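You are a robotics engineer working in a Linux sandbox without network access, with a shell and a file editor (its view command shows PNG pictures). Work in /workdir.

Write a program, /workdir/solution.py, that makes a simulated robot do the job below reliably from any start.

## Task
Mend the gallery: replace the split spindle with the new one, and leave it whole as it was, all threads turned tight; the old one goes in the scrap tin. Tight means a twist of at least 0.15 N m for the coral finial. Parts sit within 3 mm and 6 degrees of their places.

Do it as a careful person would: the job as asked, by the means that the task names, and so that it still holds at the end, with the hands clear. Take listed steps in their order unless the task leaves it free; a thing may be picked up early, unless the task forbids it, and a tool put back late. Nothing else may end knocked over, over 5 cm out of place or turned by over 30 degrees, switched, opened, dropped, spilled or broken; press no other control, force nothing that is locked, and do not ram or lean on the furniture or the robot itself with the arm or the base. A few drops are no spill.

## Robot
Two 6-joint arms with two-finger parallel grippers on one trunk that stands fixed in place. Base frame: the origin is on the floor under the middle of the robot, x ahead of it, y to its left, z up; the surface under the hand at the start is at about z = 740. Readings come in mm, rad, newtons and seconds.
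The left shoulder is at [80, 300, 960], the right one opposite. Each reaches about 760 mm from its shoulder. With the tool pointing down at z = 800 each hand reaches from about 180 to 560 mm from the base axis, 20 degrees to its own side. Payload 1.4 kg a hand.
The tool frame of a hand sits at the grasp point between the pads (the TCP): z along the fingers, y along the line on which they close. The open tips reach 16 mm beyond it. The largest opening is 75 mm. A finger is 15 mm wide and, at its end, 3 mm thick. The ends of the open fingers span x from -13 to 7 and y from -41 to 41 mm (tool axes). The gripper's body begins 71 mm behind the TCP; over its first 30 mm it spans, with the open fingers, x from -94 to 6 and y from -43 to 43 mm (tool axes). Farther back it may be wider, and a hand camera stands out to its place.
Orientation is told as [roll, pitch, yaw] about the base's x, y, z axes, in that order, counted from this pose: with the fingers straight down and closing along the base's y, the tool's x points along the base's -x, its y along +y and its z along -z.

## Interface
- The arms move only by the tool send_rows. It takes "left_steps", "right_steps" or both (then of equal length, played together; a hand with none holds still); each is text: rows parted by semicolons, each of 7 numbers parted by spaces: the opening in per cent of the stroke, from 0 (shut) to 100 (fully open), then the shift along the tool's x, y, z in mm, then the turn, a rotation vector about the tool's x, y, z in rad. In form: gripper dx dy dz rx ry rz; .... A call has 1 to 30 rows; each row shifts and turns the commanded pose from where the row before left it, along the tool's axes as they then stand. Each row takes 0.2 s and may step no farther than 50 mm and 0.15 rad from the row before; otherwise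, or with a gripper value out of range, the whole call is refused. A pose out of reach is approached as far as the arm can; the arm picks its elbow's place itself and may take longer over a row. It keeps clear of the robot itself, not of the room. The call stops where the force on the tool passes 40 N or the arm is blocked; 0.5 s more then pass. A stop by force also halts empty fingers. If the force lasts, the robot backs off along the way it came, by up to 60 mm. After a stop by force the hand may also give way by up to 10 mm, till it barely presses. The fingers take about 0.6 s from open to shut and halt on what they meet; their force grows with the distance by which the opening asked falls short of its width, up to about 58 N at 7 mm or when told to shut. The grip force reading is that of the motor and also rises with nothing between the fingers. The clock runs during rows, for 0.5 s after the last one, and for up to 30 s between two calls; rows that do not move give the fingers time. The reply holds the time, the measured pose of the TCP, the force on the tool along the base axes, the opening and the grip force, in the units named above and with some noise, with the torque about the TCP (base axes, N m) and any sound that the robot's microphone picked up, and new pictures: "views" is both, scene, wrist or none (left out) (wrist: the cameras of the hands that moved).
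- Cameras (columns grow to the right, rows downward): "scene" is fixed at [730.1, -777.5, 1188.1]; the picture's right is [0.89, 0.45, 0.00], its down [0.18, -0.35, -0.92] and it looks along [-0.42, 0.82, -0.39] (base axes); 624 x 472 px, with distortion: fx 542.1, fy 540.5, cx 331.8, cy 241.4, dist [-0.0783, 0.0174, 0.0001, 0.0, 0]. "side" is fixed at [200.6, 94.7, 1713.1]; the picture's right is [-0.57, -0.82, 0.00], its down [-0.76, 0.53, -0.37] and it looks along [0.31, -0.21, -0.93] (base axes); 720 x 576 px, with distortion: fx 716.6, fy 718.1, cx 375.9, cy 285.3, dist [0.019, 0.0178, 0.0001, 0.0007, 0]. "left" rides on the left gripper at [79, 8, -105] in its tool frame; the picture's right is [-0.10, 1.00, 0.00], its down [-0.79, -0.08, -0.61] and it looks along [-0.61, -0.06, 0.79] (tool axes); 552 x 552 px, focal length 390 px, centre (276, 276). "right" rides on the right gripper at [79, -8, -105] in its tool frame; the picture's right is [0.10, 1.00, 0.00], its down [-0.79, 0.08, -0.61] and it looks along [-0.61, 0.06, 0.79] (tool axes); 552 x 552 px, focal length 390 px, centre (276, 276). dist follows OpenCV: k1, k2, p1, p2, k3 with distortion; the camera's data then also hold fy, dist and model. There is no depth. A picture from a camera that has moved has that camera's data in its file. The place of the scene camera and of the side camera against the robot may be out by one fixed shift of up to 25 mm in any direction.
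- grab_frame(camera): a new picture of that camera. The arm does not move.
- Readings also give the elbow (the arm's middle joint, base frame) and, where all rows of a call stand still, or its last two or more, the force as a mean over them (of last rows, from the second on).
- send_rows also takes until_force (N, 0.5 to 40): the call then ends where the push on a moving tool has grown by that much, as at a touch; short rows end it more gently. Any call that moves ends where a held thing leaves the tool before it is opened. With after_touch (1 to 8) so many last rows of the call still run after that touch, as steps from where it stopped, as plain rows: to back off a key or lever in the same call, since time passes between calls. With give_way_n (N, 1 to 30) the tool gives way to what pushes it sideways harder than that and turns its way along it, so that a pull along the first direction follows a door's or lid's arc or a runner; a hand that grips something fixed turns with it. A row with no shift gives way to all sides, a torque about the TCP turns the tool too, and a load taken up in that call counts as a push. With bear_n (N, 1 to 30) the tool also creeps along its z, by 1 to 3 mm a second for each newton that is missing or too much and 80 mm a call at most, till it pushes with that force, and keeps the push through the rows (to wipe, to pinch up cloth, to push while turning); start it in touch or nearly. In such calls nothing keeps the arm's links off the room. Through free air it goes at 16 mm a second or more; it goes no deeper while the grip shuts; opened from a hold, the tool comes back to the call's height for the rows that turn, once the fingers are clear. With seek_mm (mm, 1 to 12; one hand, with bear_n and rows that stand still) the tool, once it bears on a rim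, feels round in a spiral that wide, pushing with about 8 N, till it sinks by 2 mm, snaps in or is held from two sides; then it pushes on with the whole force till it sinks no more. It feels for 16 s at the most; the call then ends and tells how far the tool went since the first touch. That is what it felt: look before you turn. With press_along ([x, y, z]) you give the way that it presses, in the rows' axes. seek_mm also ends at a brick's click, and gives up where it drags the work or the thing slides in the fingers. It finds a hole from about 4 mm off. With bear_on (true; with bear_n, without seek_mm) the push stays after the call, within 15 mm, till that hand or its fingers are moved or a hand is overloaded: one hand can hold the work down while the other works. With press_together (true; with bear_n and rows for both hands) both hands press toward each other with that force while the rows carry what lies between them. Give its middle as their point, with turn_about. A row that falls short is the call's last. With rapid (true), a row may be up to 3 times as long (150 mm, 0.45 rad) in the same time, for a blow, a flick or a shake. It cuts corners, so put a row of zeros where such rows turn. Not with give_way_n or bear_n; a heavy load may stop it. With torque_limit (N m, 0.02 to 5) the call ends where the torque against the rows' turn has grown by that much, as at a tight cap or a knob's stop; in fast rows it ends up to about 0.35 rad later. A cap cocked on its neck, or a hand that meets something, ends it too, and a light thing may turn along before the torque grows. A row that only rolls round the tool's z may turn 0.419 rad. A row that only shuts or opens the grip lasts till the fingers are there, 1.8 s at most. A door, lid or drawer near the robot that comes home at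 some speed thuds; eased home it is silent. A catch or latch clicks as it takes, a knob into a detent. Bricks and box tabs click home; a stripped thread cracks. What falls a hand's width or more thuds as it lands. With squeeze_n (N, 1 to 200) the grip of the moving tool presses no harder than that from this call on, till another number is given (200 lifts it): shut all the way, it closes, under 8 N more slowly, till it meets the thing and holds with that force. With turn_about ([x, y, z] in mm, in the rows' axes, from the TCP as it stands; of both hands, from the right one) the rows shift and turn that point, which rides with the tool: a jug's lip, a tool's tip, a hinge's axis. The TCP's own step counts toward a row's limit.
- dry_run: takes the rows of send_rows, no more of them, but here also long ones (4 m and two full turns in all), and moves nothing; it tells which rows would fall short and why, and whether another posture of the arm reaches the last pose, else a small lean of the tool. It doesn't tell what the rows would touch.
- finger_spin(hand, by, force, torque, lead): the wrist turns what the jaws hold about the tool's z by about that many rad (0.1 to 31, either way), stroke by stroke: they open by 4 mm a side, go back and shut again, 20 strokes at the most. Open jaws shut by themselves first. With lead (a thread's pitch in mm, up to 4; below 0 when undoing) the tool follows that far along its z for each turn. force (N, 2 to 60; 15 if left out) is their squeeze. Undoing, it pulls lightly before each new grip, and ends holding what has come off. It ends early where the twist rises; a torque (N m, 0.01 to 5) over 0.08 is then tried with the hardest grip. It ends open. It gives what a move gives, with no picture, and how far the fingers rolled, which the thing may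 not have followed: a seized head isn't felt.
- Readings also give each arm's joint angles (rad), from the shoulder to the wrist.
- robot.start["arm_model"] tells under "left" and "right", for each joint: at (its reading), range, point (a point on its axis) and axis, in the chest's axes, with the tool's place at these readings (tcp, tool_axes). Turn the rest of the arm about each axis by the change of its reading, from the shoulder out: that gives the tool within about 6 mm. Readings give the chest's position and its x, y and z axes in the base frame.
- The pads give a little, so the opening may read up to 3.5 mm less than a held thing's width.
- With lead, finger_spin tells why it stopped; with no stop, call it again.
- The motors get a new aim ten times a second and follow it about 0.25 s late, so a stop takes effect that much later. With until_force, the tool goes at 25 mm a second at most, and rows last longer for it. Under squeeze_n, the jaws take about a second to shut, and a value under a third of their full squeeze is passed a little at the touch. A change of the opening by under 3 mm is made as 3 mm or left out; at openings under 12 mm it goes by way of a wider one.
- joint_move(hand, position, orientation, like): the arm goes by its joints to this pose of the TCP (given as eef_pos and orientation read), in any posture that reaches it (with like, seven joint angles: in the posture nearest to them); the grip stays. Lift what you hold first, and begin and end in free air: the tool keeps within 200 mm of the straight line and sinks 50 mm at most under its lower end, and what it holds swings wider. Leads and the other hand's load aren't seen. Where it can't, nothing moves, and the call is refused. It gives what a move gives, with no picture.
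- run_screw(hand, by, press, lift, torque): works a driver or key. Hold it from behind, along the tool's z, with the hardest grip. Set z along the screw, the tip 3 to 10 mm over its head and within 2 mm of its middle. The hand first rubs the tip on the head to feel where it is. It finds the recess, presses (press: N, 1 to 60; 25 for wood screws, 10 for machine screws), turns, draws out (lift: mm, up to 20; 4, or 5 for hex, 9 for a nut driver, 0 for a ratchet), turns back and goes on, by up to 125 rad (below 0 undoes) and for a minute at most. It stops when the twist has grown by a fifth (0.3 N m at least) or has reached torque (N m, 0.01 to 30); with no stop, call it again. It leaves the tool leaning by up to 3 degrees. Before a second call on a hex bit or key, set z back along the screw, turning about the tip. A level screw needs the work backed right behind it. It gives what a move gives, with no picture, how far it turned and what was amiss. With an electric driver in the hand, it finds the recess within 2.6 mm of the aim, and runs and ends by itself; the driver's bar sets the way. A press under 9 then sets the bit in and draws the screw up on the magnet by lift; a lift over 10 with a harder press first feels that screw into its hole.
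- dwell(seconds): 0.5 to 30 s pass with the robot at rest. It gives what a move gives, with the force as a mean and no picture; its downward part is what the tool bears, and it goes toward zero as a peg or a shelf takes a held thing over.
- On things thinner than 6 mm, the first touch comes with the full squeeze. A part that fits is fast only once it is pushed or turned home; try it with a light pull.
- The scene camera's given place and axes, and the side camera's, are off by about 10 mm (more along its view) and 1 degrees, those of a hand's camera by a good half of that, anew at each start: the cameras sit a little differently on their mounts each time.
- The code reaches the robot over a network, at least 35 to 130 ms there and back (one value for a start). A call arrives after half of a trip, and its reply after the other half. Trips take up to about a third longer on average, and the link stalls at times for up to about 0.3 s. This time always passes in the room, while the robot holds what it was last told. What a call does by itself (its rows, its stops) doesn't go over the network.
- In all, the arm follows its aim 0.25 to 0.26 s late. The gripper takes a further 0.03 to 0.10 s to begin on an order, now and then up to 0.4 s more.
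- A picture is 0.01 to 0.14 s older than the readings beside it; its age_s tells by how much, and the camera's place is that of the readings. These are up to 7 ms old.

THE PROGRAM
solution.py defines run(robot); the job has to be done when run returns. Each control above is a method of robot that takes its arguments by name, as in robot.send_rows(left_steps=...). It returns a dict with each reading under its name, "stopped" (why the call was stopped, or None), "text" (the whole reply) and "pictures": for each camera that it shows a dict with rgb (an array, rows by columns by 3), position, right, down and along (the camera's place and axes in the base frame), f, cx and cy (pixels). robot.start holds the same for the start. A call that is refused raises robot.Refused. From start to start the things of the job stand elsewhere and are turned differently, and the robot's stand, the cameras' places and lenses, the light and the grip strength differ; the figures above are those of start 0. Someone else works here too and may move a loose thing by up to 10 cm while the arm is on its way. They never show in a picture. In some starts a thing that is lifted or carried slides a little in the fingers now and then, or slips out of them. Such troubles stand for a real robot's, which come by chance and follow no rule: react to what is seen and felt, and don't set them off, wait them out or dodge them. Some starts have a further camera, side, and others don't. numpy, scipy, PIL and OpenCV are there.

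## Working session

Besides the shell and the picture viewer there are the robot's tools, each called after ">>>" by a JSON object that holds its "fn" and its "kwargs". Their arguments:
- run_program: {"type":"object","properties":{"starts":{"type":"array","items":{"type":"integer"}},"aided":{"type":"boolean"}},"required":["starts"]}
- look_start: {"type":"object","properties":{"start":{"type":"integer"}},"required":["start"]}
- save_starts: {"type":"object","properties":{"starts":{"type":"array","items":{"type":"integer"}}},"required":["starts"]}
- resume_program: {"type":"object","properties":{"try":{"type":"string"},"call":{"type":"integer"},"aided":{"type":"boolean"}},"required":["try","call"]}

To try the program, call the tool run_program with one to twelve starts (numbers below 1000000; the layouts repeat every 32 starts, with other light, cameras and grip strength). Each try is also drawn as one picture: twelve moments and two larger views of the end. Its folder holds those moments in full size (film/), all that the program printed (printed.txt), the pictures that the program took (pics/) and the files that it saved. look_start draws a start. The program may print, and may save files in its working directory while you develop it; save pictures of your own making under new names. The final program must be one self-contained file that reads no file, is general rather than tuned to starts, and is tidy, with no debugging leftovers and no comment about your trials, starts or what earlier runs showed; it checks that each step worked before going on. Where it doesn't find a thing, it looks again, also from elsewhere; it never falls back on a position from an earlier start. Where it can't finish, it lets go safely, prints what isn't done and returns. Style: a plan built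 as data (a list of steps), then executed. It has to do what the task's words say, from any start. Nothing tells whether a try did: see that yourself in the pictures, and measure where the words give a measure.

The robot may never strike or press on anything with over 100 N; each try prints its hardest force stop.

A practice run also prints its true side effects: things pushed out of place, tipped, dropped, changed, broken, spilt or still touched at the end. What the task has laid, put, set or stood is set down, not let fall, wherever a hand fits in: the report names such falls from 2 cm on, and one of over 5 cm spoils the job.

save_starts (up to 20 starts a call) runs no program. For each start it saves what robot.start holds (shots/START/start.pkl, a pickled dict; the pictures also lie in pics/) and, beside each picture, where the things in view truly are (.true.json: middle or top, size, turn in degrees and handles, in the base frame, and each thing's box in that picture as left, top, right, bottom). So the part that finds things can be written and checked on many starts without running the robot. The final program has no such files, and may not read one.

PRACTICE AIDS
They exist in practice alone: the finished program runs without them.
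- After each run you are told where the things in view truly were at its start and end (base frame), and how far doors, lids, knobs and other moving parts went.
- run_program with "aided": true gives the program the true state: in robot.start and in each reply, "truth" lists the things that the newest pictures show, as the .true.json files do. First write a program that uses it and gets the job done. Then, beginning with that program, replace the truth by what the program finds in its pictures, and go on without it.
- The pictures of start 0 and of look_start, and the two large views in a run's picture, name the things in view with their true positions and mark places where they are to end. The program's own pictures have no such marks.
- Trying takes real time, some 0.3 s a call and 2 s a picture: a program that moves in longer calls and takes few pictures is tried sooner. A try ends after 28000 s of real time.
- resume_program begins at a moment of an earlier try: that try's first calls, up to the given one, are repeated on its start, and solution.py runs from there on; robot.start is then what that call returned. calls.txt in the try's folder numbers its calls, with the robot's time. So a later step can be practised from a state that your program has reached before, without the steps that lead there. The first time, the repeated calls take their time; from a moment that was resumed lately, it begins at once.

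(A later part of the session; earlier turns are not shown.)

```bash
cd /workdir; cat src/a_geometry.py src/b_things.py
```

```text
"""Replace the split spindle of the dresser gallery and put the gallery together again.

Lengths are in mm. Poses are 4x4 matrices in the gallery frame: its origin lies on the work
board under the middle spindle, x runs along the rail to the right, y away from the robot, z up.
Each arm learns where it truly is in that frame by fitting the outlines of the things to the
pictures of its hand camera.
"""
from dataclasses import dataclass
from itertools import product

import cv2
import numpy as np
from numpy.linalg import inv, norm
from scipy.spatial import ConvexHull
from scipy.spatial.transform import Rotation


class Trouble(Exception):
    """A step has not worked."""


# ---------------------------------------------------------------- poses

SAME = np.eye(4)
DOWN = np.diag([-1.0, 1.0, -1.0, 1.0])


def twist(x):
    """The poses for shifts and rotation vectors, six numbers each."""
    x = np.array(x, float)
    pose = np.tile(SAME, x.shape[:-1] + (1, 1))
    turns = Rotation.from_rotvec(x[..., 3:].reshape(-1, 3)).as_matrix()
    pose[..., :3, :3] = turns.reshape(x.shape[:-1] + (3, 3))
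    pose[..., :3, 3] = x[..., :3]
    return pose


def untwist(pose):
    turns = Rotation.from_matrix(pose[..., :3, :3].reshape(-1, 3, 3)).as_rotvec()
    return np.concatenate([pose[..., :3, 3], turns.reshape(pose.shape[:-2] + (3,))], -1)


def shift(x=0, y=0, z=0):
    return twist(np.stack(np.broadcast_arrays(x, y, z, 0, 0, 0), -1))


def turn(x=0, y=0, z=0):
    """A turn by a rotation vector in degrees."""
    return twist(np.radians(np.stack(np.broadcast_arrays(0, 0, 0, x, y, z), -1)))


def carry(pose, points):
    """The points, given in the pose's own frame, as they lie in the outer frame."""
    points = np.asarray(points, float)
    offset = pose[..., :3, 3] if points.ndim == 1 else pose[..., None, :3, 3]
    return points @ np.swapaxes(pose[..., :3, :3], -1, -2) + offset


def grid(*values):
    """All combinations of the values, as one array for each."""
    return np.reshape(np.meshgrid(*values), (len(values), -1))


def unit(v):
    return v / np.maximum(norm(v, axis=-1, keepdims=True), 1e-9)


def spread(mm, degrees):
    """The covariance of a pose with these standard deviations."""
    return np.diag(np.r_[np.ones(3) * mm, np.ones(3) * np.radians(degrees)] ** 2)


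def bearing(direction):
    return np.degrees(np.arctan2(direction[1], direction[0]))


def lean(pose):
    """The angle between the pose's z and the vertical, in degrees."""
    return np.degrees(np.arccos(np.clip(pose[..., 2, 2], -1, 1)))


def lying(pose):
    return lean(pose) > 30


# ---------------------------------------------------------------- solids
# outline() gives rows of: point, tangent, outward direction, and 1 for a crease between two faces.
# hit() gives how far each ray runs before it meets the solid, gap() how far points lie outside it.

class Hull:
    """A convex solid. Its long edges are sampled more thinly, since they tell less."""

    def __init__(self, corners, paint, thinning=2):
        self.paint, self.thinning = paint, thinning
        self.corners = corners = np.array(corners, float)
        hull = ConvexHull(corners)
        normals = hull.equations[:, :3]
        self.planes = np.unique(hull.equations.round(6), axis=0)
        self.low, self.high = corners.min(0), corners.max(0)
        self.edges = [(*corners[np.delete(hull.simplices[i], k)], normals[i], normals[j])
                      for i, near in enumerate(hull.neighbors) for k, j in enumerate(near)
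                      if i < j and normals[i] @ normals[j] < 0.9999]

    def outline(self, eye, pitch):
        rows = [np.zeros((0, 10))]
        for a, b, n, m in self.edges:
            f, g = n @ unit(eye - a), m @ unit(eye - a)
            crease = min(f, g) > 0
            if max(f, g) <= 0 or crease and (n @ m > 0.3 or min(f, g) < 0.1):
                continue
            count = max(1, int(norm(b - a) / pitch / (self.thinning if norm(b - a) > 100 else 1)))
            outward = n + m if crease else n * abs(g) + m * abs(f)
            rows.append(np.c_[a + np.outer((np.arange(count) + 0.5) / count, b - a),
                              np.tile(np.r_[unit(b - a), unit(outward), crease], (count, 1))])
        return np.vstack(rows)

    def hit(self, eye, rays):
        slope = rays @ self.planes[:, :3].T
        t = -(self.planes @ np.r_[eye, 1]) / np.where(abs(slope) < 1e-9, 1e-9, slope)
        near = np.where(slope <= -1e-9, t, -np.inf).max(1)
        far = np.where(slope > -1e-9, t, np.inf).min(1)
        return np.where((near < far) & (near > 0), near, np.inf)

    def gap(self, points):
        return (points @ self.planes[:, :3].T + self.planes[:, 3]).max(-1)


def box(xs, ys, zs, paint, thinning=2):
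    return Hull([(x, y, z) for x in xs for y in ys for z in zs], paint, thinning)


class Lathe:
    """A solid turned about its z, from a profile of (radius, height) that runs upward."""

    def __init__(self, profile, paint):
        self.paint = paint
        self.profile = np.array([(0, profile[0][1]), *profile, (0, profile[-1][1])], float)
        along = unit(np.diff(self.profile, axis=0))
        self.normals = np.c_[along[:, 1], -along[:, 0]]
        self.corners = carry(turn(z=np.arange(0, 360, 15)), np.insert(self.profile, 1, 0, axis=1)).reshape(-1, 3)
        radius = self.profile[:, 0].max()
        self.low = np.array([-radius, -radius, profile[0][1]])
        self.high = np.array([radius, radius, profile[-1][1]])

    def outline(self, eye, pitch):
        away, bearing = np.hypot(*eye[:2]) + 1e-9, np.arctan2(eye[1], eye[0])

        def spun(section, angles):
            r, z = np.atleast_2d(section).T
            angles = angles + bearing
            return np.column_stack(np.broadcast_arrays(r * np.cos(angles), r * np.sin(angles), z))

        rows = [np.zeros((0, 10))]
        for a, b, n in zip(self.profile, self.profile[1:], self.normals):
            level, count = n @ (a - [0, eye[2]]), round(norm(b - a) / pitch)
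            if count and abs(level) < abs(n[0]) * away:
                line = a + np.outer((np.arange(count) + 0.5) / count, b - a)
                for side in (1, -1):
                    angles = np.full(count, side * np.arccos(level / (n[0] * away)))
                    rows.append(np.c_[spun(line, angles), spun(unit(b - a), angles),
                                      spun(n, angles), np.zeros(count)])
        for a, n, m in zip(self.profile[1:], self.normals, self.normals[1:]):
            if n[0] * m[1] > n[1] * m[0]:
                count = max(8, int(2 * np.pi * a[0] / pitch))
                angles = (np.arange(count) + 0.5) * 2 * np.pi / count
                ring, below, above = spun(a, angles), spun(n, angles), spun(m, angles)
                f, g = ((eye - ring) * below).sum(1), ((eye - ring) * above).sum(1)
                outward = unit(below * abs(g)[:, None] + above * abs(f)[:, None])
                rows.append(np.c_[ring, spun([1, 0], angles + np.pi / 2), outward,
                                  np.zeros(count)][f * g < 0])
        return np.vstack(rows)

    def hit(self, eye, rays):
        starts, ends = self.profile[:-1], self.profile[1:]
        low, high = np.minimum(starts, ends).T - 0.01, np.maximum(starts, ends).T + 0.01
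        nr, nz = self.normals.T
        u, w = (self.normals * starts).sum(1) - nz * eye[2], -np.outer(rays[:, 2], nz)
        dd = (rays[:, :2] ** 2).sum(1, keepdims=True)
        de, ee = rays[:, :2] @ eye[:2, None], eye[:2] @ eye[:2]
        a, b, c = nr ** 2 * dd - w * w, nr ** 2 * de - u * w, nr ** 2 * ee - u * u
        a = np.where(abs(a) < 1e-12, 1e-12, a)
        square = b * b - a * c
        t = (np.multiply.outer([1, -1], np.sqrt(np.maximum(square, 0))) - b) / a
        r, z = np.sqrt(np.maximum(dd * t * t + 2 * de * t + ee, 0)), eye[2] + t * rays[:, 2:]
        met = (square > -1e-6) & (t > 0) & (r > low[0]) & (r < high[0]) & (z > low[1]) & (z < high[1])
        return np.where(met, t, np.inf).min((0, 2))

    def gap(self, points):
        r, z = norm(points[:, :2], axis=1), points[:, 2]
        radius = np.interp(z, self.profile[1:-1, 1], self.profile[1:-1, 0])
        return np.maximum(r - radius, np.maximum(self.low[2] - z, z - self.high[2]))


def moved(pose, shapes):
    """Shapes are pairs of a solid and its pose."""
    return [(solid, pose @ own) for solid, own in shapes]


def cast(shapes, rays):
    """For rays from the origin: how far they run, and the index of the shape that they meet."""
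    depth, which = np.full(len(rays), np.inf), np.full(len(rays), -1)
    for index, (solid, pose) in enumerate(shapes):
        middle, radius = carry(pose, (solid.low + solid.high) / 2), norm(solid.high - solid.low) / 2
        near = np.flatnonzero(middle @ middle - np.maximum(rays @ middle, 0) ** 2 < radius ** 2 + 1)
        if len(near):
            t = solid.hit(inv(pose)[:3, 3], rays[near] @ pose[:3, :3])
            first = t < depth[near]
            depth[near[first]], which[near[first]] = t[first], index
    return depth, which


def clearance(shapes, poses, balls, enough=30.0):
    """For each pose: how far its balls (x, y, z, radius) stay from the shapes."""
    points = carry(poses, balls[:, :3])
    gaps = np.full(points.shape[:-1], np.inf)
    for solid, pose in shapes:
        reach = abs(pose[:3, :3]) @ (solid.high - solid.low) / 2 + enough + balls[:, 3:]
        near = (abs(points - carry(pose, (solid.low + solid.high) / 2)) < reach).all(-1)
        if near.any():
            gaps[near] = np.minimum(gaps[near], solid.gap(carry(inv(pose), points[near])))
    return np.minimum((gaps - balls[:, 3]).min(-1), enough)


# ---------------------------------------------------------------- the things of the job

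BOARD_HEIGHT = 752
BASE_TOP, POST_TOP, STUD_TOP = 40, 100, 140
POSTS, SOCKETS = (-140, 140), (-90, -45, 0, 45, 90)
RACK_HOLES = [(220, -20), (265, -20), (310, -20), (355, -20), (220, 40), (265, 40), (310, 40)]

POST = Lathe([(11, 0), (11, 12), (7, 16), (10.4, 30), (7, 44), (11, 48), (11, 60)], 'teal')
STUD = Lathe([(3, POST_TOP), (3, STUD_TOP - 1.5), (1.7, STUD_TOP)], 'steel')
TURNING = [(3, 0), (4, 1.5), (4, 10), (7.5, 10), (7.5, 16), (5.2, 19), (8, 34), (8, 46),
           (5.2, 60.7), (7.5, 63.8), (7.5, 70), (4, 70), (4, 78.5), (3, 80)]


def hole(radius):
    return Lathe([(radius, -0.05), (radius, 0.05)], 'dark')


def holes(radius, xs, zs):
    return [(hole(radius), shift(x, 0, z)) for x in xs for z in zs]


@dataclass(eq=False)
class Kind:
    solid: object
    grip_height: float = 0.0    # of the pads over the part's foot; 0: pinched with the very tips
    entry: float = STUD_TOP     # the height at which the foot meets the stud or the socket
    holes: tuple = ()
    leans: tuple = (0,)         # at which it can come to rest
    girdles: tuple = ()         # the heights at which it can be gripped from all sides
    releases: tuple = ((0, 15, 30, 42), (90, 70, 110))    # leans from which it settles upright; on its side
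    either_way_up: bool = False

    @property
    def round(self):
        return isinstance(self.solid, Lathe)

    @property
    def long(self):
        return self.solid.high[0] > 100

    @property
    def width(self):
        return 2 * self.solid.high[1]

    @property
    def middle(self):
        return (self.solid.low + self.solid.high) / 2

    @property
    def stands_alone(self):
        return 0 in self.releases[0]

    def tipped(self, angle):
        return turn(x=angle) if self.long else turn(y=angle)

    def about_middle(self, turned):
        return shift(*self.middle) @ turned @ shift(*-self.middle)

    def span(self, grip):
        """Its width between the fingers."""
        return np.ptp(self.solid.corners @ grip[:3, 1])

    def resting(self, turned):
        """The pose in which it rests over the origin when it is turned so."""
        return shift(z=-carry(turned, self.solid.corners - self.middle)[:, 2].min()) @ turned @ shift(*-self.middle)

    @property
    def stances(self):
        """The ways to rest on a level surface: for each lean, a list of poses."""
        return [[self.resting(turn(z=heading) @ self.tipped(angle))
                 for heading in (range(-36, 37, 3) if self.long else range(0, 360, 12 if angle % 180 else 360))]
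                for angle in self.leans]

    @property
    def plain_to_see(self):
        """Which of its shifts and turns in the fingers their own camera can tell (z: the line of sight)."""
        if not self.round:
            return 0, 1, 0, 1, 0, 1
        return 1 if self.grip_height else (1, 1, 0, 0, 0.3, 0)

    @property
    def headroom(self):
        """How far the open fingers rise to be clear of the part."""
        return self.solid.high[2] - self.grip_height + 22


FINIAL = Kind(Lathe([(8, 0), (8, 2.5), (6.5, 6), (7.9, 13.4), (12.4, 17), (12.4, 26), (4, 34)], 'coral'), 21.5,
              holes=holes(3, [0], [0]), leans=(0, 80, 137, 180), girdles=(21.5,),
              releases=((0, 9), (80, 60, 95)))
COLLAR = Kind(Lathe([(11.7, 0), (11.7, 4.1), (7.8, 7)], 'brass'),
              holes=holes(3.3, [0], (0, 7)), leans=(0, 90, 180), girdles=(2,),
              releases=((0, 20, 40, 55, 63, 68, 71), (180,)))
CAP = Kind(Hull([(x * (159.8 - inset), y * (13.9 - inset), z) for x in (1, -1) for y in (1, -1)
                 for inset, z in ((1.4, 0), (0, 1.4), (0, 7.5), (1.4, 8.9))], 'oak', 5), 7.0,
           holes=holes(3.3, POSTS, (0, 8.9)), leans=(0, -20, 20, 90), releases=((0, 15, 30, 45, 60, 120, 135),),
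           either_way_up=True)
RAIL = Kind(box((-156, 156), (-11, 11), (0, 14), 'teal', 5), 13.5,
            holes=holes(3.3, POSTS, (0, 14)) + holes(4.25, SOCKETS, [0]), leans=(0, -30, 90, 60, 180, 150, 270, 240),
            releases=((0, 15, 30, 42), (90, 70, 110, 116)))
SPINDLE, SPLIT_SPINDLE = (Kind(Lathe(TURNING, paint), 42.0, BASE_TOP, leans=(0, 40, 90), girdles=(42, 13, 67),
                               releases=((90,),), either_way_up=True) for paint in ('cream', 'brown'))
TIN = Kind(Hull([(x * (65 - inset), y * (49 + inset), z) for x in (1, -1) for y in (1, -1)
                 for inset in (0, 6) for z in (0, 24)], 'steel'))
TIN_FLOOR = 4
TIN_SHELL = ([(box((-65, 65), (-55, 55), (0, TIN_FLOOR), 'steel'), SAME)]
             + [(box((-1, 1), (-55, 55), (0, 24), 'steel'), shift(x)) for x in (-64, 64)]
             + [(box((-65, 65), (-1, 1), (0, 24), 'steel'), shift(0, y)) for y in (-54, 54)])

GALLERY = ([(box((-160, 160), (-95, 25), (20, BASE_TOP), 'teal'), SAME)]
           + [(POST, shift(x, 0, BASE_TOP)) for x in POSTS])
BOARD = ([(box((-429.6, 429.6), (-234.5, 104.4), (-12, -0.2), 'wood'), SAME),
          (box((200, 375), (-40, 60), (0, 14), 'wood'), SAME)]
         + [(box((-5, 5), (-221, -125), (0, 8), 'wood'), shift(x)) for x in (-100, 100)]
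         + [(hole(4.25), shift(x, y, 14)) for x, y in RACK_HOLES])
PEDESTALS = [(box((-7, 7), (-7, 7), (-4, 12), 'wood'), shift(x, y)) for x in (230, 300) for y in (-105, -175)]
FITTINGS = [(box((-148.5, 148.5), (-86, 16), (0, 20), 'oak'), SAME), *((STUD, shift(x)) for x in POSTS), *PEDESTALS]
SURROUNDS = [(box((-900, 900), (-300, 600), (-200, -12), 'none'), SAME),
             (Hull([(x, y, z) for x in (-300, 300) for y, z in ((120, -12), (180, 270), (400, -12))],
                   'none'), SAME)]

# The robot's slab, pole and shoulders, in its own frame.
TRUNK = ([(box((-150, 174), (-440, 440), (780, 859), 'none'), SAME)]
         + [(Lathe([(38, 850), (38, 1300)], 'none'), shift(x, y)) for x, y in ((0, 0), (80, 300), (80, -300))])

# The hand, in the tool frame. A finger's sections are (z, x of its far edge, thickness).
FINGER = [(15.8, -4.2, 2.8), (9.5, -10.8, 3.1), (-9.35, -25, 6.9), (-35, -40, 17), (-70, -60, 31)]
FINGER_EDGE = 6.5
FINGER_PIECES = {
    side: [Hull([(x, side * y, z) for z, far, thick in sections
                 for x, y in ((FINGER_EDGE, 0), (FINGER_EDGE, thick), (far, 0), (far, 2))], 'hand')
           for sections in (FINGER[:3], FINGER[2:4], FINGER[3:])] for side in (1, -1)}
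PALM = box((-94, 10), (-70, 70), (-130, -50), 'hand')
PAD, FINGERTIP, FINGER_CORNER = (-1, 0, 6), (1, 0, 12.5), (FINGER_EDGE, 0, FINGER[0][0])
STROKE = 75


def finger_shapes(opening, pieces=3):
    return [(piece, shift(y=side * opening / 2))
            for side in (1, -1) for piece in FINGER_PIECES[side][:pieces]]


def finger_balls(opening):
    depth, far, thick = np.array(FINGER[::-1]).T
    return np.array([(x, side * (opening / 2 + y), z, 0)
                     for z in (15.8, 9.5, 0, -9, -22, -35, -50) for side in (1, -1)
                     for x in np.linspace(FINGER_EDGE, np.interp(z, depth, far), 2 if z > 5 else 3)
                     for y in (0, np.interp(z, depth, thick))])


HAND_BALLS = np.array([(x, y, -63, 15) for x in (-4, -30, -56, -82) for y in (-48, -24, 0, 24, 48)]
                      + [(-44, 0, -100, 38), (-44, 0, -166, 75)]
                      + [(15, 0, -108, 14), (45, 0, -108, 16), (84, 0, -111, 26)], float)
```

```bash
cd /workdir; cat src/d_arm.py | head -260
```

```text
# ---------------------------------------------------------------- the arms

class Part:
    """A loose thing: its home, the berths where it may wait, and where it was last known to be."""

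    def __init__(self, name, kind, home):
        self.name, self.kind, self.home, self.pose = name, kind, home, home
        self.shapes = [(kind.solid, SAME), *kind.holes]
        self.held = self.lost = self.astray = False
        self.berths = []

    @property
    def seated(self):
        return self.pose is self.home and not self.held and self.kind is not TIN

    @property
    def berthed(self):
        return not (self.held or self.astray) and any(norm(self.pose[:3, 3] - berth) < 12 for berth in self.berths)

    def over_home(self, pose):
        return norm((pose - self.home)[:2, 3]) < 8 and not lying(pose)

    def threaded(self, pose):
        """Whether it may sit on a stud or in a socket."""
        return self.over_home(pose) or not lying(pose) and (pose[2, 3] > POST_TOP - 10 or not self.kind.stands_alone)


class Scene:
    def __init__(self):
        self.parts, self.arms, self.touches = {}, [], 0
        self.blocked = []    # poses that a hand has failed to get into

    def add(self, name, kind, home):
        self.parts[name] = Part(name, kind, home)

    def shapes(self, wanted):
        return [shape for part in self.parts.values() if not part.held and wanted(part)
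                for shape in moved(part.pose, TIN_SHELL if part.kind is TIN else part.shapes)]

    def everything(self, but=None):
        return GALLERY + BOARD + FITTINGS + self.shapes(lambda part: part is not but)

    def ground(self, xs, ys, but=None):
        """The points of the level surfaces on which things come to rest, at these places."""
        sky = np.array([0, 0, 20000])
        rays = unit(np.c_[xs, ys, np.zeros_like(xs)] - sky)
        level = self.shapes(lambda part: not (part is but or part.seated or part.lost or part.kind.round))
        depth, _ = cast(moved(shift(*-sky), GALLERY[:1] + BOARD + SURROUNDS[:1] + level), rays)
        return sky + rays * np.minimum(depth, 20012)[:, None]

    def levelled(self, part, pose):
        """The nearest pose in which a part lies flat on the ground."""
        up = pose[:3, :3] @ (np.sign(pose[2, :3]) * np.eye(3)[abs(pose[2, :3]).argmax()])
        turned = twist(np.r_[0, 0, 0, unit(np.cross(up, (0, 0, 1))) * np.arccos(min(up[2], 1))]) @ pose
        turned[:3, 3] = 0
        line = part.kind.middle + np.outer(range(-150, 151, 5) if part.kind.long else [0], (1, 0, 0))
        xs, ys, _ = carry(pose, line).T
        heights = self.ground(xs, ys, part)[:, 2]
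        height = min(heights[:len(xs) // 2 + 1].max(), heights[len(xs) // 2:].max())
        return shift(xs.mean(), ys.mean(), height) @ part.kind.resting(turned)

    def overlap(self, part, poses):
        """How deep a part reaches into other things in each of these poses."""
        corners = part.kind.solid.corners
        skin = np.linspace(corners, corners * (-1, 1, 1), 65 if part.kind.long else 1).reshape(-1, 3)
        points = np.vstack([skin, (skin + part.kind.middle) / 2])
        others = GALLERY + BOARD + FITTINGS + self.shapes(lambda other: other is not part and not other.lost)
        return -clearance(others, poses, np.c_[points, np.zeros(len(points))], 0)

    def slid(self, part, way):
        """Where a part comes to rest if it is slid so far; None if something is in its way or it would fall."""
        end, beyond = (self.levelled(part, shift(*way + more * unit(way)) @ part.pose) for more in (0, 13))
        depths = self.overlap(part, np.linspace(part.pose, end, 12))
        return end if depths.max() < depths[0] + 2 and carry(part.pose - beyond, part.kind.middle)[2] < 12 else None

    def settled(self, part, seen):
        """The pose of a part as it was seen, but set in its home or flat on the ground if it nearly is so."""
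        kind = part.kind
        if kind.either_way_up and lean(seen) > 90:
            seen = seen @ kind.about_middle(turn(x=180))
        marks = [(x, 0, 0) for x in POSTS] if kind.long else [(0, 0, 0), kind.middle]
        if abs(carry(seen - part.home, marks)).max() < 2:
            return part.home
        level = self.levelled(part, seen)
        flat = level[2, :3] @ seen[2, :3] > 0.98 and (kind.long or abs(seen[2, 2]) > 0.9)
        return level if flat and abs(carry(seen - level, marks)).max() < 3 else seen

    def roomiest(self, part, poses):
        """Those of these poses of a part that have the most room round them."""
        others = self.shapes(lambda other: other is not part and not other.seated)
        room = clearance(others, poses, part_balls(part, SAME), 22)
        return poses[room > room.max() - 1]

    def free_berths(self, part):
        return self.roomiest(part, shift(*np.transpose(part.berths)))


class Chain:
    """An arm's six joints as the robot describes them."""
    MOVING = [0, 1, 3, 4, 5, 6]

    def __init__(self, start, side):
        model, chest = start['arm_model'][side], np.array(start['chest position'])
        self.rest, self.limits, points, axes = (
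            np.array(model[key])[self.MOVING] for key in ('at', 'range', 'point', 'axis'))
        self.points, self.axes = points + chest, unit(axes)
        self.screws = np.zeros((6, 4, 4))
        self.screws[:, :3, :3] = np.cross(np.eye(3), self.axes[:, None])
        self.screws[:, :3, 3] = np.cross(self.points, self.axes)
        self.tool = twist(np.r_[model['tcp'] + chest,
                                Rotation.from_matrix(np.transpose(model['tool_axes'])).as_rotvec()])
        upper_arm, forearm = unit(np.diff(points[1:4], axis=0))
        self.limits[2, 0] = self.rest[2] - np.arccos(upper_arm @ forearm) + 0.2

    def links(self, joints):
        angles = (joints - self.rest)[..., None, None]
        turns = SAME + np.sin(angles) * self.screws + (1 - np.cos(angles)) * (self.screws @ self.screws)
        links = [turns[..., 0, :, :]]
        for index in range(1, 6):
            links.append(links[-1] @ turns[..., index, :, :])
        return np.stack(links, -3)

    def forward(self, joints):
        return self.links(joints)[..., -1, :, :] @ self.tool

    def inverse(self, goals, near=None):
        """The joints for these poses, and by how much they miss them."""
        joints = np.zeros(goals.shape[:-2] + (6,)) + (self.rest if near is None else near)
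        if near is None:
            away = goals[..., :2, 3] - self.points[0, :2]
            joints[..., 0], joints[..., 5] = np.arctan2(away[..., 1], away[..., 0]), 0
        for _ in range(30):
            links = self.links(joints)
            pose = links[..., -1, :, :] @ self.tool
            miss = np.concatenate([(goals - pose)[..., :3, 3], 200 * untwist(goals @ inv(pose))[..., 3:]], -1)
            if abs(miss).max() < 0.02:
                break
            axes = (links[..., :3, :3] @ self.axes[..., None])[..., 0]
            points = (links[..., :3, :3] @ self.points[..., None])[..., 0] + links[..., :3, 3]
            slope = np.concatenate([np.cross(axes, pose[..., None, :3, 3] - points), 200 * axes], -1)
            step = np.linalg.solve(slope @ np.swapaxes(slope, -1, -2) + 25 * np.eye(6),
                                   slope @ miss[..., None])[..., 0]
            step /= np.maximum(1, abs(step).max(-1, keepdims=True) / 0.4)
            joints = np.clip(joints + step, *self.limits.T)
        return joints, norm(miss, axis=-1)


# How far the true arm may differ from its readings: the pose of its base, the zeros of its joints,
# their play, which changes as the arm moves, and the pose of the fingers on the wrist. Last comes
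# the drift of the board in the gallery's frame, since the gallery stands loose on it.
BASE, ZEROS, PLAY, WRIST, DRIFT = (slice(first, first + 6) for first in range(0, 30, 6))
DOUBT = np.r_[25, 25, 6, np.radians([0.7, 0.7, 7]), np.radians([0.5, 0.6, 0.6, 4, 3, 3]),
              np.radians([0.1, 0.1, 0.15, 0.25, 0.25, 0.2]), 1, 1, 1, np.radians([0.6, 0.6, 0.6]),
              0.8, 0.8, 0.01, np.radians([0.002, 0.002, 0.3])]
FRICTION_LAG = np.radians([0.22, 0.4, 0.35, 0.3, 0.3, 0.28])
TAKE_UP = np.radians([0.4, 0, 0, 0, 0.5, 0.5])
WRIST_POINT = (-44, 0, -190)
ROW_GRAIN = np.repeat([0.1, 0.001], 3)    # rows are played no finer than this
EASE = (6, 4)    # speeds are averaged over so many rows, lest the springy joints be set swinging


class Arm:
    def __init__(self, robot, side, scene):
        self.robot, self.side, self.scene = robot, side, scene
        self.chain = Chain(robot.start, side)
        self.assume(SAME)
        self.opening, self.at_work = STROKE, False
        self.part = self.hold = self.span = None
        self.take_readings(robot.start)
        self.start_afresh(self.joints)
        self.looked_from, self.touches_seen = self.joints, 0
        self.mount = self.find_fingers(robot.start['pictures'][side])

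    # ------------------------------------------------------------ readings and true poses

    def read(self, name):
        return np.array(self.reply[f'{self.side}_{name}'])

    def take_readings(self, reply):
        self.reply = reply
        turned = Rotation.from_euler('xyz', self.read('orientation')).as_rotvec()
        self.joints, _ = self.chain.inverse(twist(np.r_[self.read('eef_pos'), turned]) @ DOWN,
                                            self.read('joint angles')[Chain.MOVING])

    def assume(self, base):
        """Forget what has been learnt, and begin with this guess of the robot's pose."""
        self.base, self.errors, self.cov = base, 0 * DOUBT, np.diag(DOUBT ** 2)

    def start_afresh(self, joints):
        """Drop the gathered rows, and go on from the joints that the arm is now told."""
        self.aim, self.told = joints, self.chain.forward(joints)
        self.lead, self.rows = np.zeros(6), []

    def stand(self, errors):
        """The robot's frame in that of the gallery."""
        return twist(errors[..., DRIFT]) @ twist(errors[..., BASE]) @ self.base

    def pose_at(self, joints, errors=None):
        errors = self.errors if errors is None else errors
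        read = self.chain.forward(joints + errors[..., ZEROS] + errors[..., PLAY])
        return self.stand(errors) @ read @ twist(errors[..., WRIST])

    @property
    def pose(self):
        return self.pose_at(self.joints)

    @property
    def eye(self):
        """The gallery's frame in that of the camera."""
        return self.mount @ inv(self.pose)

    @property
    def load(self):
        """The pose of the held part."""
        return self.pose @ self.hold

    @property
    def shoulder(self):
        return carry(self.base, self.chain.points[0])

    @property
    def foot(self):
        """The height of the held part's foot; of a long part, at the higher of its holes."""
        return carry(self.load, [(x, 0, 0) for x in ([0] if self.part.kind.round else POSTS)])[:, 2].max()

    def still_holds(self):
        return abs(self.read('opening') - self.span) < 2.5 and self.read('gripper_force') > 4

    def take_up(self, part, pose, grip):
        """Note that the fingers have shut on a part in a pose, and have centred it between them."""
        self.hold = twist(untwist(inv(self.pose) @ pose @ grip) * (1, 0, 1, 0, 1, 0)) @ inv(grip)
        self.part, self.span, part.held = part, self.read('opening'), True

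    def put_down(self, pose):
        self.part.pose, self.part.held, self.part.astray, self.part = pose, False, False, None

    def joints_for(self, poses, near=None):
        """The joints for these true poses, and how far they stay from their limits (below 0: no way)."""
        true, miss = self.chain.inverse(inv(self.stand(self.errors)) @ poses @ inv(twist(self.errors[WRIST])), near)
        joints = true - self.errors[ZEROS] - self.errors[PLAY]
        low, high = self.chain.limits.T
        margin = np.minimum(np.minimum(true, joints) - low, high - np.maximum(true, joints))
        margin[..., 2] = 0.6 * (margin[..., 2] - 0.2)    # a nearly straight arm is unsteady
        return joints, np.where(miss < 0.5, margin.min(-1), -1)

    # ------------------------------------------------------------ looking

    def find_fingers(self, picture):
        """The tool frame as the hand's camera truly sees it."""
        view = View(picture)
        mount = self.read_mount = inv(view.place) @ self.chain.forward(self.joints)
        for breadth in (1.0, 0.3):
            fit = view.fit(moved(mount, finger_shapes(self.read('opening'), 2)), SAME,
                           spread((4, 4, 10), 0.6 * breadth), [(PALM, mount @ shift(z=2))], 1.2, breadth)
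            mount = fit.pose @ mount
        return mount

    def picture(self):
        """A picture of the hand's camera, taken with the arm at rest."""
        for _ in range(3):
```

```bash
cd /workdir; sed -n 261,505p src/d_arm.py
```

```text
            view = View(self.robot.grab_frame(camera=self.side)['pictures'][self.side])
            before, now = self.chain.forward(self.joints), view.place @ self.read_mount
            if norm((now - before)[:3, 3]) < 2:
                break
            log('  moving', norm((now - before)[:3, 3]))
            self.take_readings(self.robot.dwell(seconds=0.5))
        return view

    def hand(self):
        return moved(self.pose, finger_shapes(self.read('opening')) + [(PALM, SAME)])

    def trunk(self):
        return moved(self.stand(self.errors), TRUNK)

    def in_the_way(self):
        """The robot's trunk, the hands and what they hold, in the camera's frame."""
        shapes = self.trunk()
        for arm in self.scene.arms:
            if arm is self or arm.part:
                shapes += arm.hand() + (moved(arm.load, arm.part.shapes) if arm.part else [])
        return moved(self.eye, shapes)

    def learn(self, marks, others, relevant, breadth):
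        """Fit landmarks to the newest picture, and correct those errors that are relevant to them."""
        back = inv(self.pose_at(self.joints, relevant * self.errors))
        nudged = self.pose_at(self.joints, relevant * (self.errors + 1e-4 * np.eye(len(DOUBT))))
        slope = -untwist(back @ nudged).T / 1e-4
        expected = slope @ self.cov @ slope.T + spread(0.25, 0.08)
        others = moved(self.eye, others) + self.in_the_way()
        fit = self.view.fit(moved(back, marks), self.mount, 4 * expected, others, breadth=0.7 * breadth)
        if not fit.sure:
            return fit
        weight = fit.weight / 3 + 1e-4 * inv(expected)
        measured = np.linalg.solve(3 * weight, (fit.weight + inv(4 * expected)) @ fit.offset)
        gain = self.cov @ slope.T @ inv(expected + inv(weight))
        self.errors = self.errors + gain @ measured
        self.cov = self.cov - gain @ slope @ self.cov
        return fit

    def take_bearings(self, view, breadth):
        """Fit the gallery and the board to a first picture, coarse to fine; tell whether both agree with it."""
        self.view, self.looked_from, doubt = view, self.joints, self.cov
        gallery = GALLERY + self.scene.shapes(lambda part: True)
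        fit = self.learn(gallery, BOARD + FITTINGS, 1, breadth)
        for narrower in (0.6, 0.3):
            self.cov = doubt
            fit = self.learn(gallery + BOARD, FITTINGS, 1, narrower * breadth)
        return fit.sure and fit.share > 0.7

    def look(self):
        """Take a picture and learn from it where the hand truly is."""
        self.view = self.picture()
        keep, on_board = np.ones((2, len(DOUBT)))
        keep[PLAY], on_board[DRIFT] = 0.9 * np.exp(-abs(self.joints - self.looked_from).sum()), 0
        growth = 1 - keep ** 2
        growth[DRIFT] = min(0.03 + 0.4 * (self.scene.touches - self.touches_seen), 4)
        self.errors, self.looked_from, self.touches_seen = self.errors * keep, self.joints, self.scene.touches
        self.cov = self.cov * np.outer(keep, keep)

        gallery = GALLERY + self.scene.shapes(lambda part: part.seated and not part.lost)
        rest = FITTINGS + self.scene.shapes(lambda part: not part.seated or part.lost)
        for _ in range(2):
            self.cov = self.cov + np.diag(growth * DOUBT ** 2)
            fits = self.learn(gallery, BOARD + rest, 1, 1.0), self.learn(BOARD, gallery + rest, on_board, 1.0)
            if next((fit.sure for fit in fits if fit.sure or fit.count > 100), True):
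                break
            growth[PLAY] = growth[DRIFT] = 16

    def sight(self, part, pose, cov, about=None):
        """Look for a part near a pose in the newest picture: the fit, with its pose in the gallery."""
        about = inv(pose) @ shift(*carry(pose, part.kind.middle)) if about is None else about
        own = [solid for solid, _ in part.shapes] if part.held else []
        others = moved(self.eye, self.scene.everything(but=part))
        others += [shape for shape in self.in_the_way() if shape[0] not in own]
        fit = self.view.fit(moved(inv(about), part.shapes), self.eye @ pose @ about, cov, others, 1.5)
        fit.pose, fit.cov = inv(self.eye) @ fit.pose @ inv(about), inv(inv(cov) + fit.weight / 20)
        return fit

    def sightings(self, part):
        """Fits of a part wherever the newest picture suggests that it rests."""
        known, view, kind = moved(self.eye, self.scene.everything(but=part)), self.view, part.kind
        view.discount(known, self.in_the_way())
        places = np.vstack([self.scene.ground(*np.mgrid[-520:521:5, -290:131:5].reshape(2, -1)),
                            [(x, y, max(part.home[2, 3], 114)) for x in range(-160, 161, 5) for y in range(-15, 16, 5)]])
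        seen = carry(self.eye, places + (0, 0, 10))
        shown = view.shows(seen) & (norm(seen, axis=1) < 520)
        shown[shown] = cast(known + self.in_the_way(), unit(seen[shown]))[0] > norm(seen[shown], axis=1) - 30
        if kind.long:
            shown = abs(places[:, 0]) < 125
        places, fits = shift(*places[shown].T), []
        cov = spread((8, 4, 4), (10, 2.5, 1.5)) if kind.long else spread((4, 4, 0.5 + kind.solid.high[2] / 22), 8)

        def scan(some, stances):
            return np.array([view.scan(part.shapes, self.eye @ some @ stance) for stance in stances])

        for stances in kind.stances if len(places) else []:
            scores = scan(places, stances).max(0)
            for _ in range(24 // len(kind.leans)):
                near = (abs(places - places[scores.argmax()])[:, :3, 3] < (30 if kind.long else 12, 12, 12)).all(1)
                stance, place = divmod(scan(places[near], stances).argmax(), near.sum())
                fits.append(self.sight(part, places[near][place] @ stances[stance], cov))
                scores[near] = -1
        return fits

    def look_at_load(self, witness=None):
        """Measure in the newest picture, of this hand or another, how the held part sits in the fingers."""
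        about = inv(self.hold) @ shift(*PAD) @ turn(y=-36)
        cov = spread((2.5, 0.2, 2.5), (0.15, 2, 0.15)) if witness else spread((3, 0.5, 3), (0.5, 6, 0.5))
        fit = (witness or self).sight(self.part, self.load, cov, about)
        if fit.share > SEEN:
            change = fit.offset * (1 if witness else self.part.kind.plain_to_see)
            self.hold = self.hold @ about @ twist(change) @ inv(about)
        return fit.share > SEEN

    # ------------------------------------------------------------ moving: rows gather until go()

    def pause(self, rows=1):
        self.rows += [(self.aim + self.lead, self.opening)] * rows
        return self

    def grip(self, opening):
        self.opening = opening
        self.scene.touches += 1
        return self.pause()

    def follow(self, path, pace=36.0, swing=0.12, ease=()):
        """Along a path of joints, at most so many mm and rad a row, leading the friction."""
        path = np.vstack([self.aim, path])
        steps = inv(self.chain.forward(path[:-1])) @ self.chain.forward(path[1:])
        marks = np.array([(0, 0, 0), WRIST_POINT])
        times = np.r_[0, np.cumsum(np.maximum(norm(carry(steps, marks) - marks, axis=2).max(1) / pace,
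                                              norm(untwist(steps)[:, 3:], axis=1) / swing) + 1e-6)]
        speeds = np.ones(int(np.ceil(times[-1] * 0.98)))
        for rows in ease:
            speeds = np.convolve(speeds, np.ones(rows))
        ticks = np.cumsum(speeds) / speeds.sum() * times[-1]
        for joints in np.transpose([np.interp(ticks, times, joint) for joint in path.T]):
            self.lead = np.clip(self.lead + 2 * (joints - self.aim), -FRICTION_LAG, FRICTION_LAG)
            self.aim = joints
            self.pause()
        return self

    def glide(self, *poses, **speed):
        """Through the poses in straight lines."""
        path = [self.aim]
        for here, there in zip((self.pose_at(self.aim), *poses), poses):
            line = here @ twist(np.linspace(0, 1, 7)[1:, None] * untwist(inv(here) @ there))
            path += list(self.joints_for(line, path[-1])[0])
        return self.follow(path, **speed)

    def descend(self, pose, height=9, up=(0, 0, 1)):
        """Come down on a pose so that every joint ends on a known side of its friction."""
        first, second = shift(*np.outer(up, (height, height - 5))) @ pose
        self.follow([self.joints_for(first, self.aim)[0] + TAKE_UP], pace=15, ease=[4])
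        return self.glide(second, pose, pace=5, ease=[5])

    def stir(self, pose, size):
        """Circle round a pose in rounds that widen to a size and narrow again."""
        for angle in np.linspace(0, 6 * np.pi, 25) if size else []:
            radius = size * min(1, 1.6 * np.sin(angle / 6))
            self.glide(shift(radius * np.cos(angle), radius * np.sin(angle)) @ pose)
        return self.pause()

    def rise(self, height, pace=10):
        return self.glide(shift(z=height) @ self.pose, pace=pace, ease=[4])

    def go(self, **options):
        """Send the gathered rows."""
        rows, self.rows = self.rows, []
        for first in range(0, len(rows), 30):
            lines = []
            for joints, opening in rows[first:first + 30]:
                goal = self.chain.forward(joints)
                step = ROW_GRAIN * np.round(untwist(inv(self.told) @ goal) / ROW_GRAIN)
                self.told = self.told @ twist(step)
                lines.append(' '.join(f'{number:.3f}' for number in (opening * 100 / STROKE, *step)))
            self.take_readings(self.robot.send_rows(**{f'{self.side}_steps': ';'.join(lines)}, **options))
            if self.reply['stopped'] or 'out of reach' in self.reply['text']:
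                self.start_afresh(self.joints)
                if self.reply['stopped'] or norm((self.told - goal)[:3, 3]) > 8:
                    raise Trouble(self.reply['stopped'] or f'the {self.side} arm fell short')

    def bulk(self):
        """A solid round the whole arm and its hand."""
        joints = [carry(link, point) for link, point in zip(self.chain.links(self.joints), self.chain.points)]
        points = np.vstack([carry(self.stand(self.errors), joints), carry(self.pose, HAND_BALLS[:, :3])])
        return Hull((points[:, None] + 80 * np.r_[np.eye(3), -np.eye(3)]).reshape(-1, 3), 'none')

    def obstacles(self, but=None):
        shapes = self.scene.everything(but) + SURROUNDS + self.trunk()
        for arm in self.scene.arms:
            if arm is not self and arm.part:
                shapes += [(arm.bulk(), SAME)] + moved(arm.load, arm.part.shapes)
        return shapes

    def routes(self, goal):
        """Many paths of joints to a goal: short ones first, and those that keep a load low and in front."""
        line = np.linspace(self.aim, goal, 9)
        detours = shift(0, *grid((0, -45, -90, 60), (0, 20, 45, 80, 130, 200)))[:, None]
        raised = np.random.default_rng(0).normal((0, -1, 0, 0.6, 0, 0), (0.2, 0.5, 0.5, 0.5, 0.1, 0.3), (24, 1, 6))
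        lines = np.vstack([self.joints_for(detours @ self.pose_at(line), line)[0],
                           line + np.linspace(0.05, 0.7, 24)[:, None, None] * raised])
        lines = lines.clip(*(self.chain.limits + [0.1, -0.1]).T)
        ways = np.array([[self.aim, *line[[first, last]], goal] for line in lines
                         for first, last in ((4, 4), (1, 7), (0, 8), (0, 0), (8, 8), (2, 2), (6, 6))])
        lengths = norm(np.diff(ways, axis=1), axis=2)
        if self.part:
            _, y, z = carry(self.pose_at((ways[:, 1:] + ways[:, :-1]) / 2), PAD).T
            lengths *= (1 + z / 40 + np.maximum(y + 40, 0) / 15).T
        for way in ways[lengths.sum(1).argsort()]:
            yield np.vstack([np.linspace(a, b, int(abs(b - a).max() / 0.03) + 2) for a, b in zip(way, way[1:])])

    def route(self, goal):
        """The first path to these joints that keeps clear, or else the least tight; None if all are blocked."""
        balls = np.vstack([HAND_BALLS, finger_balls(self.read('opening'))]
                          + ([part_balls(self.part, self.hold)] if self.part else []))
        obstacles, ends = self.obstacles(), self.pose_at(np.array([self.aim, goal]))
        room, least, best = clearance(obstacles, ends, balls), 12, None
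        for path in self.routes(goal):
            poses = self.pose_at(path)
            from_ends = norm(poses[:, None, :3, 3] - ends[:, :3, 3], axis=2)
            lack = (np.minimum(18, (room - 1 + from_ends / 6).min(1)) - clearance(obstacles, poses, balls)).max()
            if lack <= 0:
                return path
            if lack < least:
                least, best = lack, path
        return best

    def travel(self, pose=None, joints=None):
        """Go to a pose through free air."""
        path = self.route(self.joints_for(pose)[0] if joints is None else joints)
        if path is None:
            raise Trouble(f'the {self.side} arm found no free way')
        self.follow(path, pace=24 if self.part else 36, ease=EASE).go()


def part_balls(part, hold):
    """Balls that fill a held part, in the tool frame."""
    solid = part.kind.solid
    radius = np.median(solid.high - solid.low) / 2
    half = np.maximum((solid.high - solid.low) / 2 - radius, 0)
    line = (solid.low + solid.high) / 2 + np.linspace(-half, half, int(2 * half.max() / radius) + 2)
    return np.c_[carry(hold, line), np.full(len(line), radius)]
```

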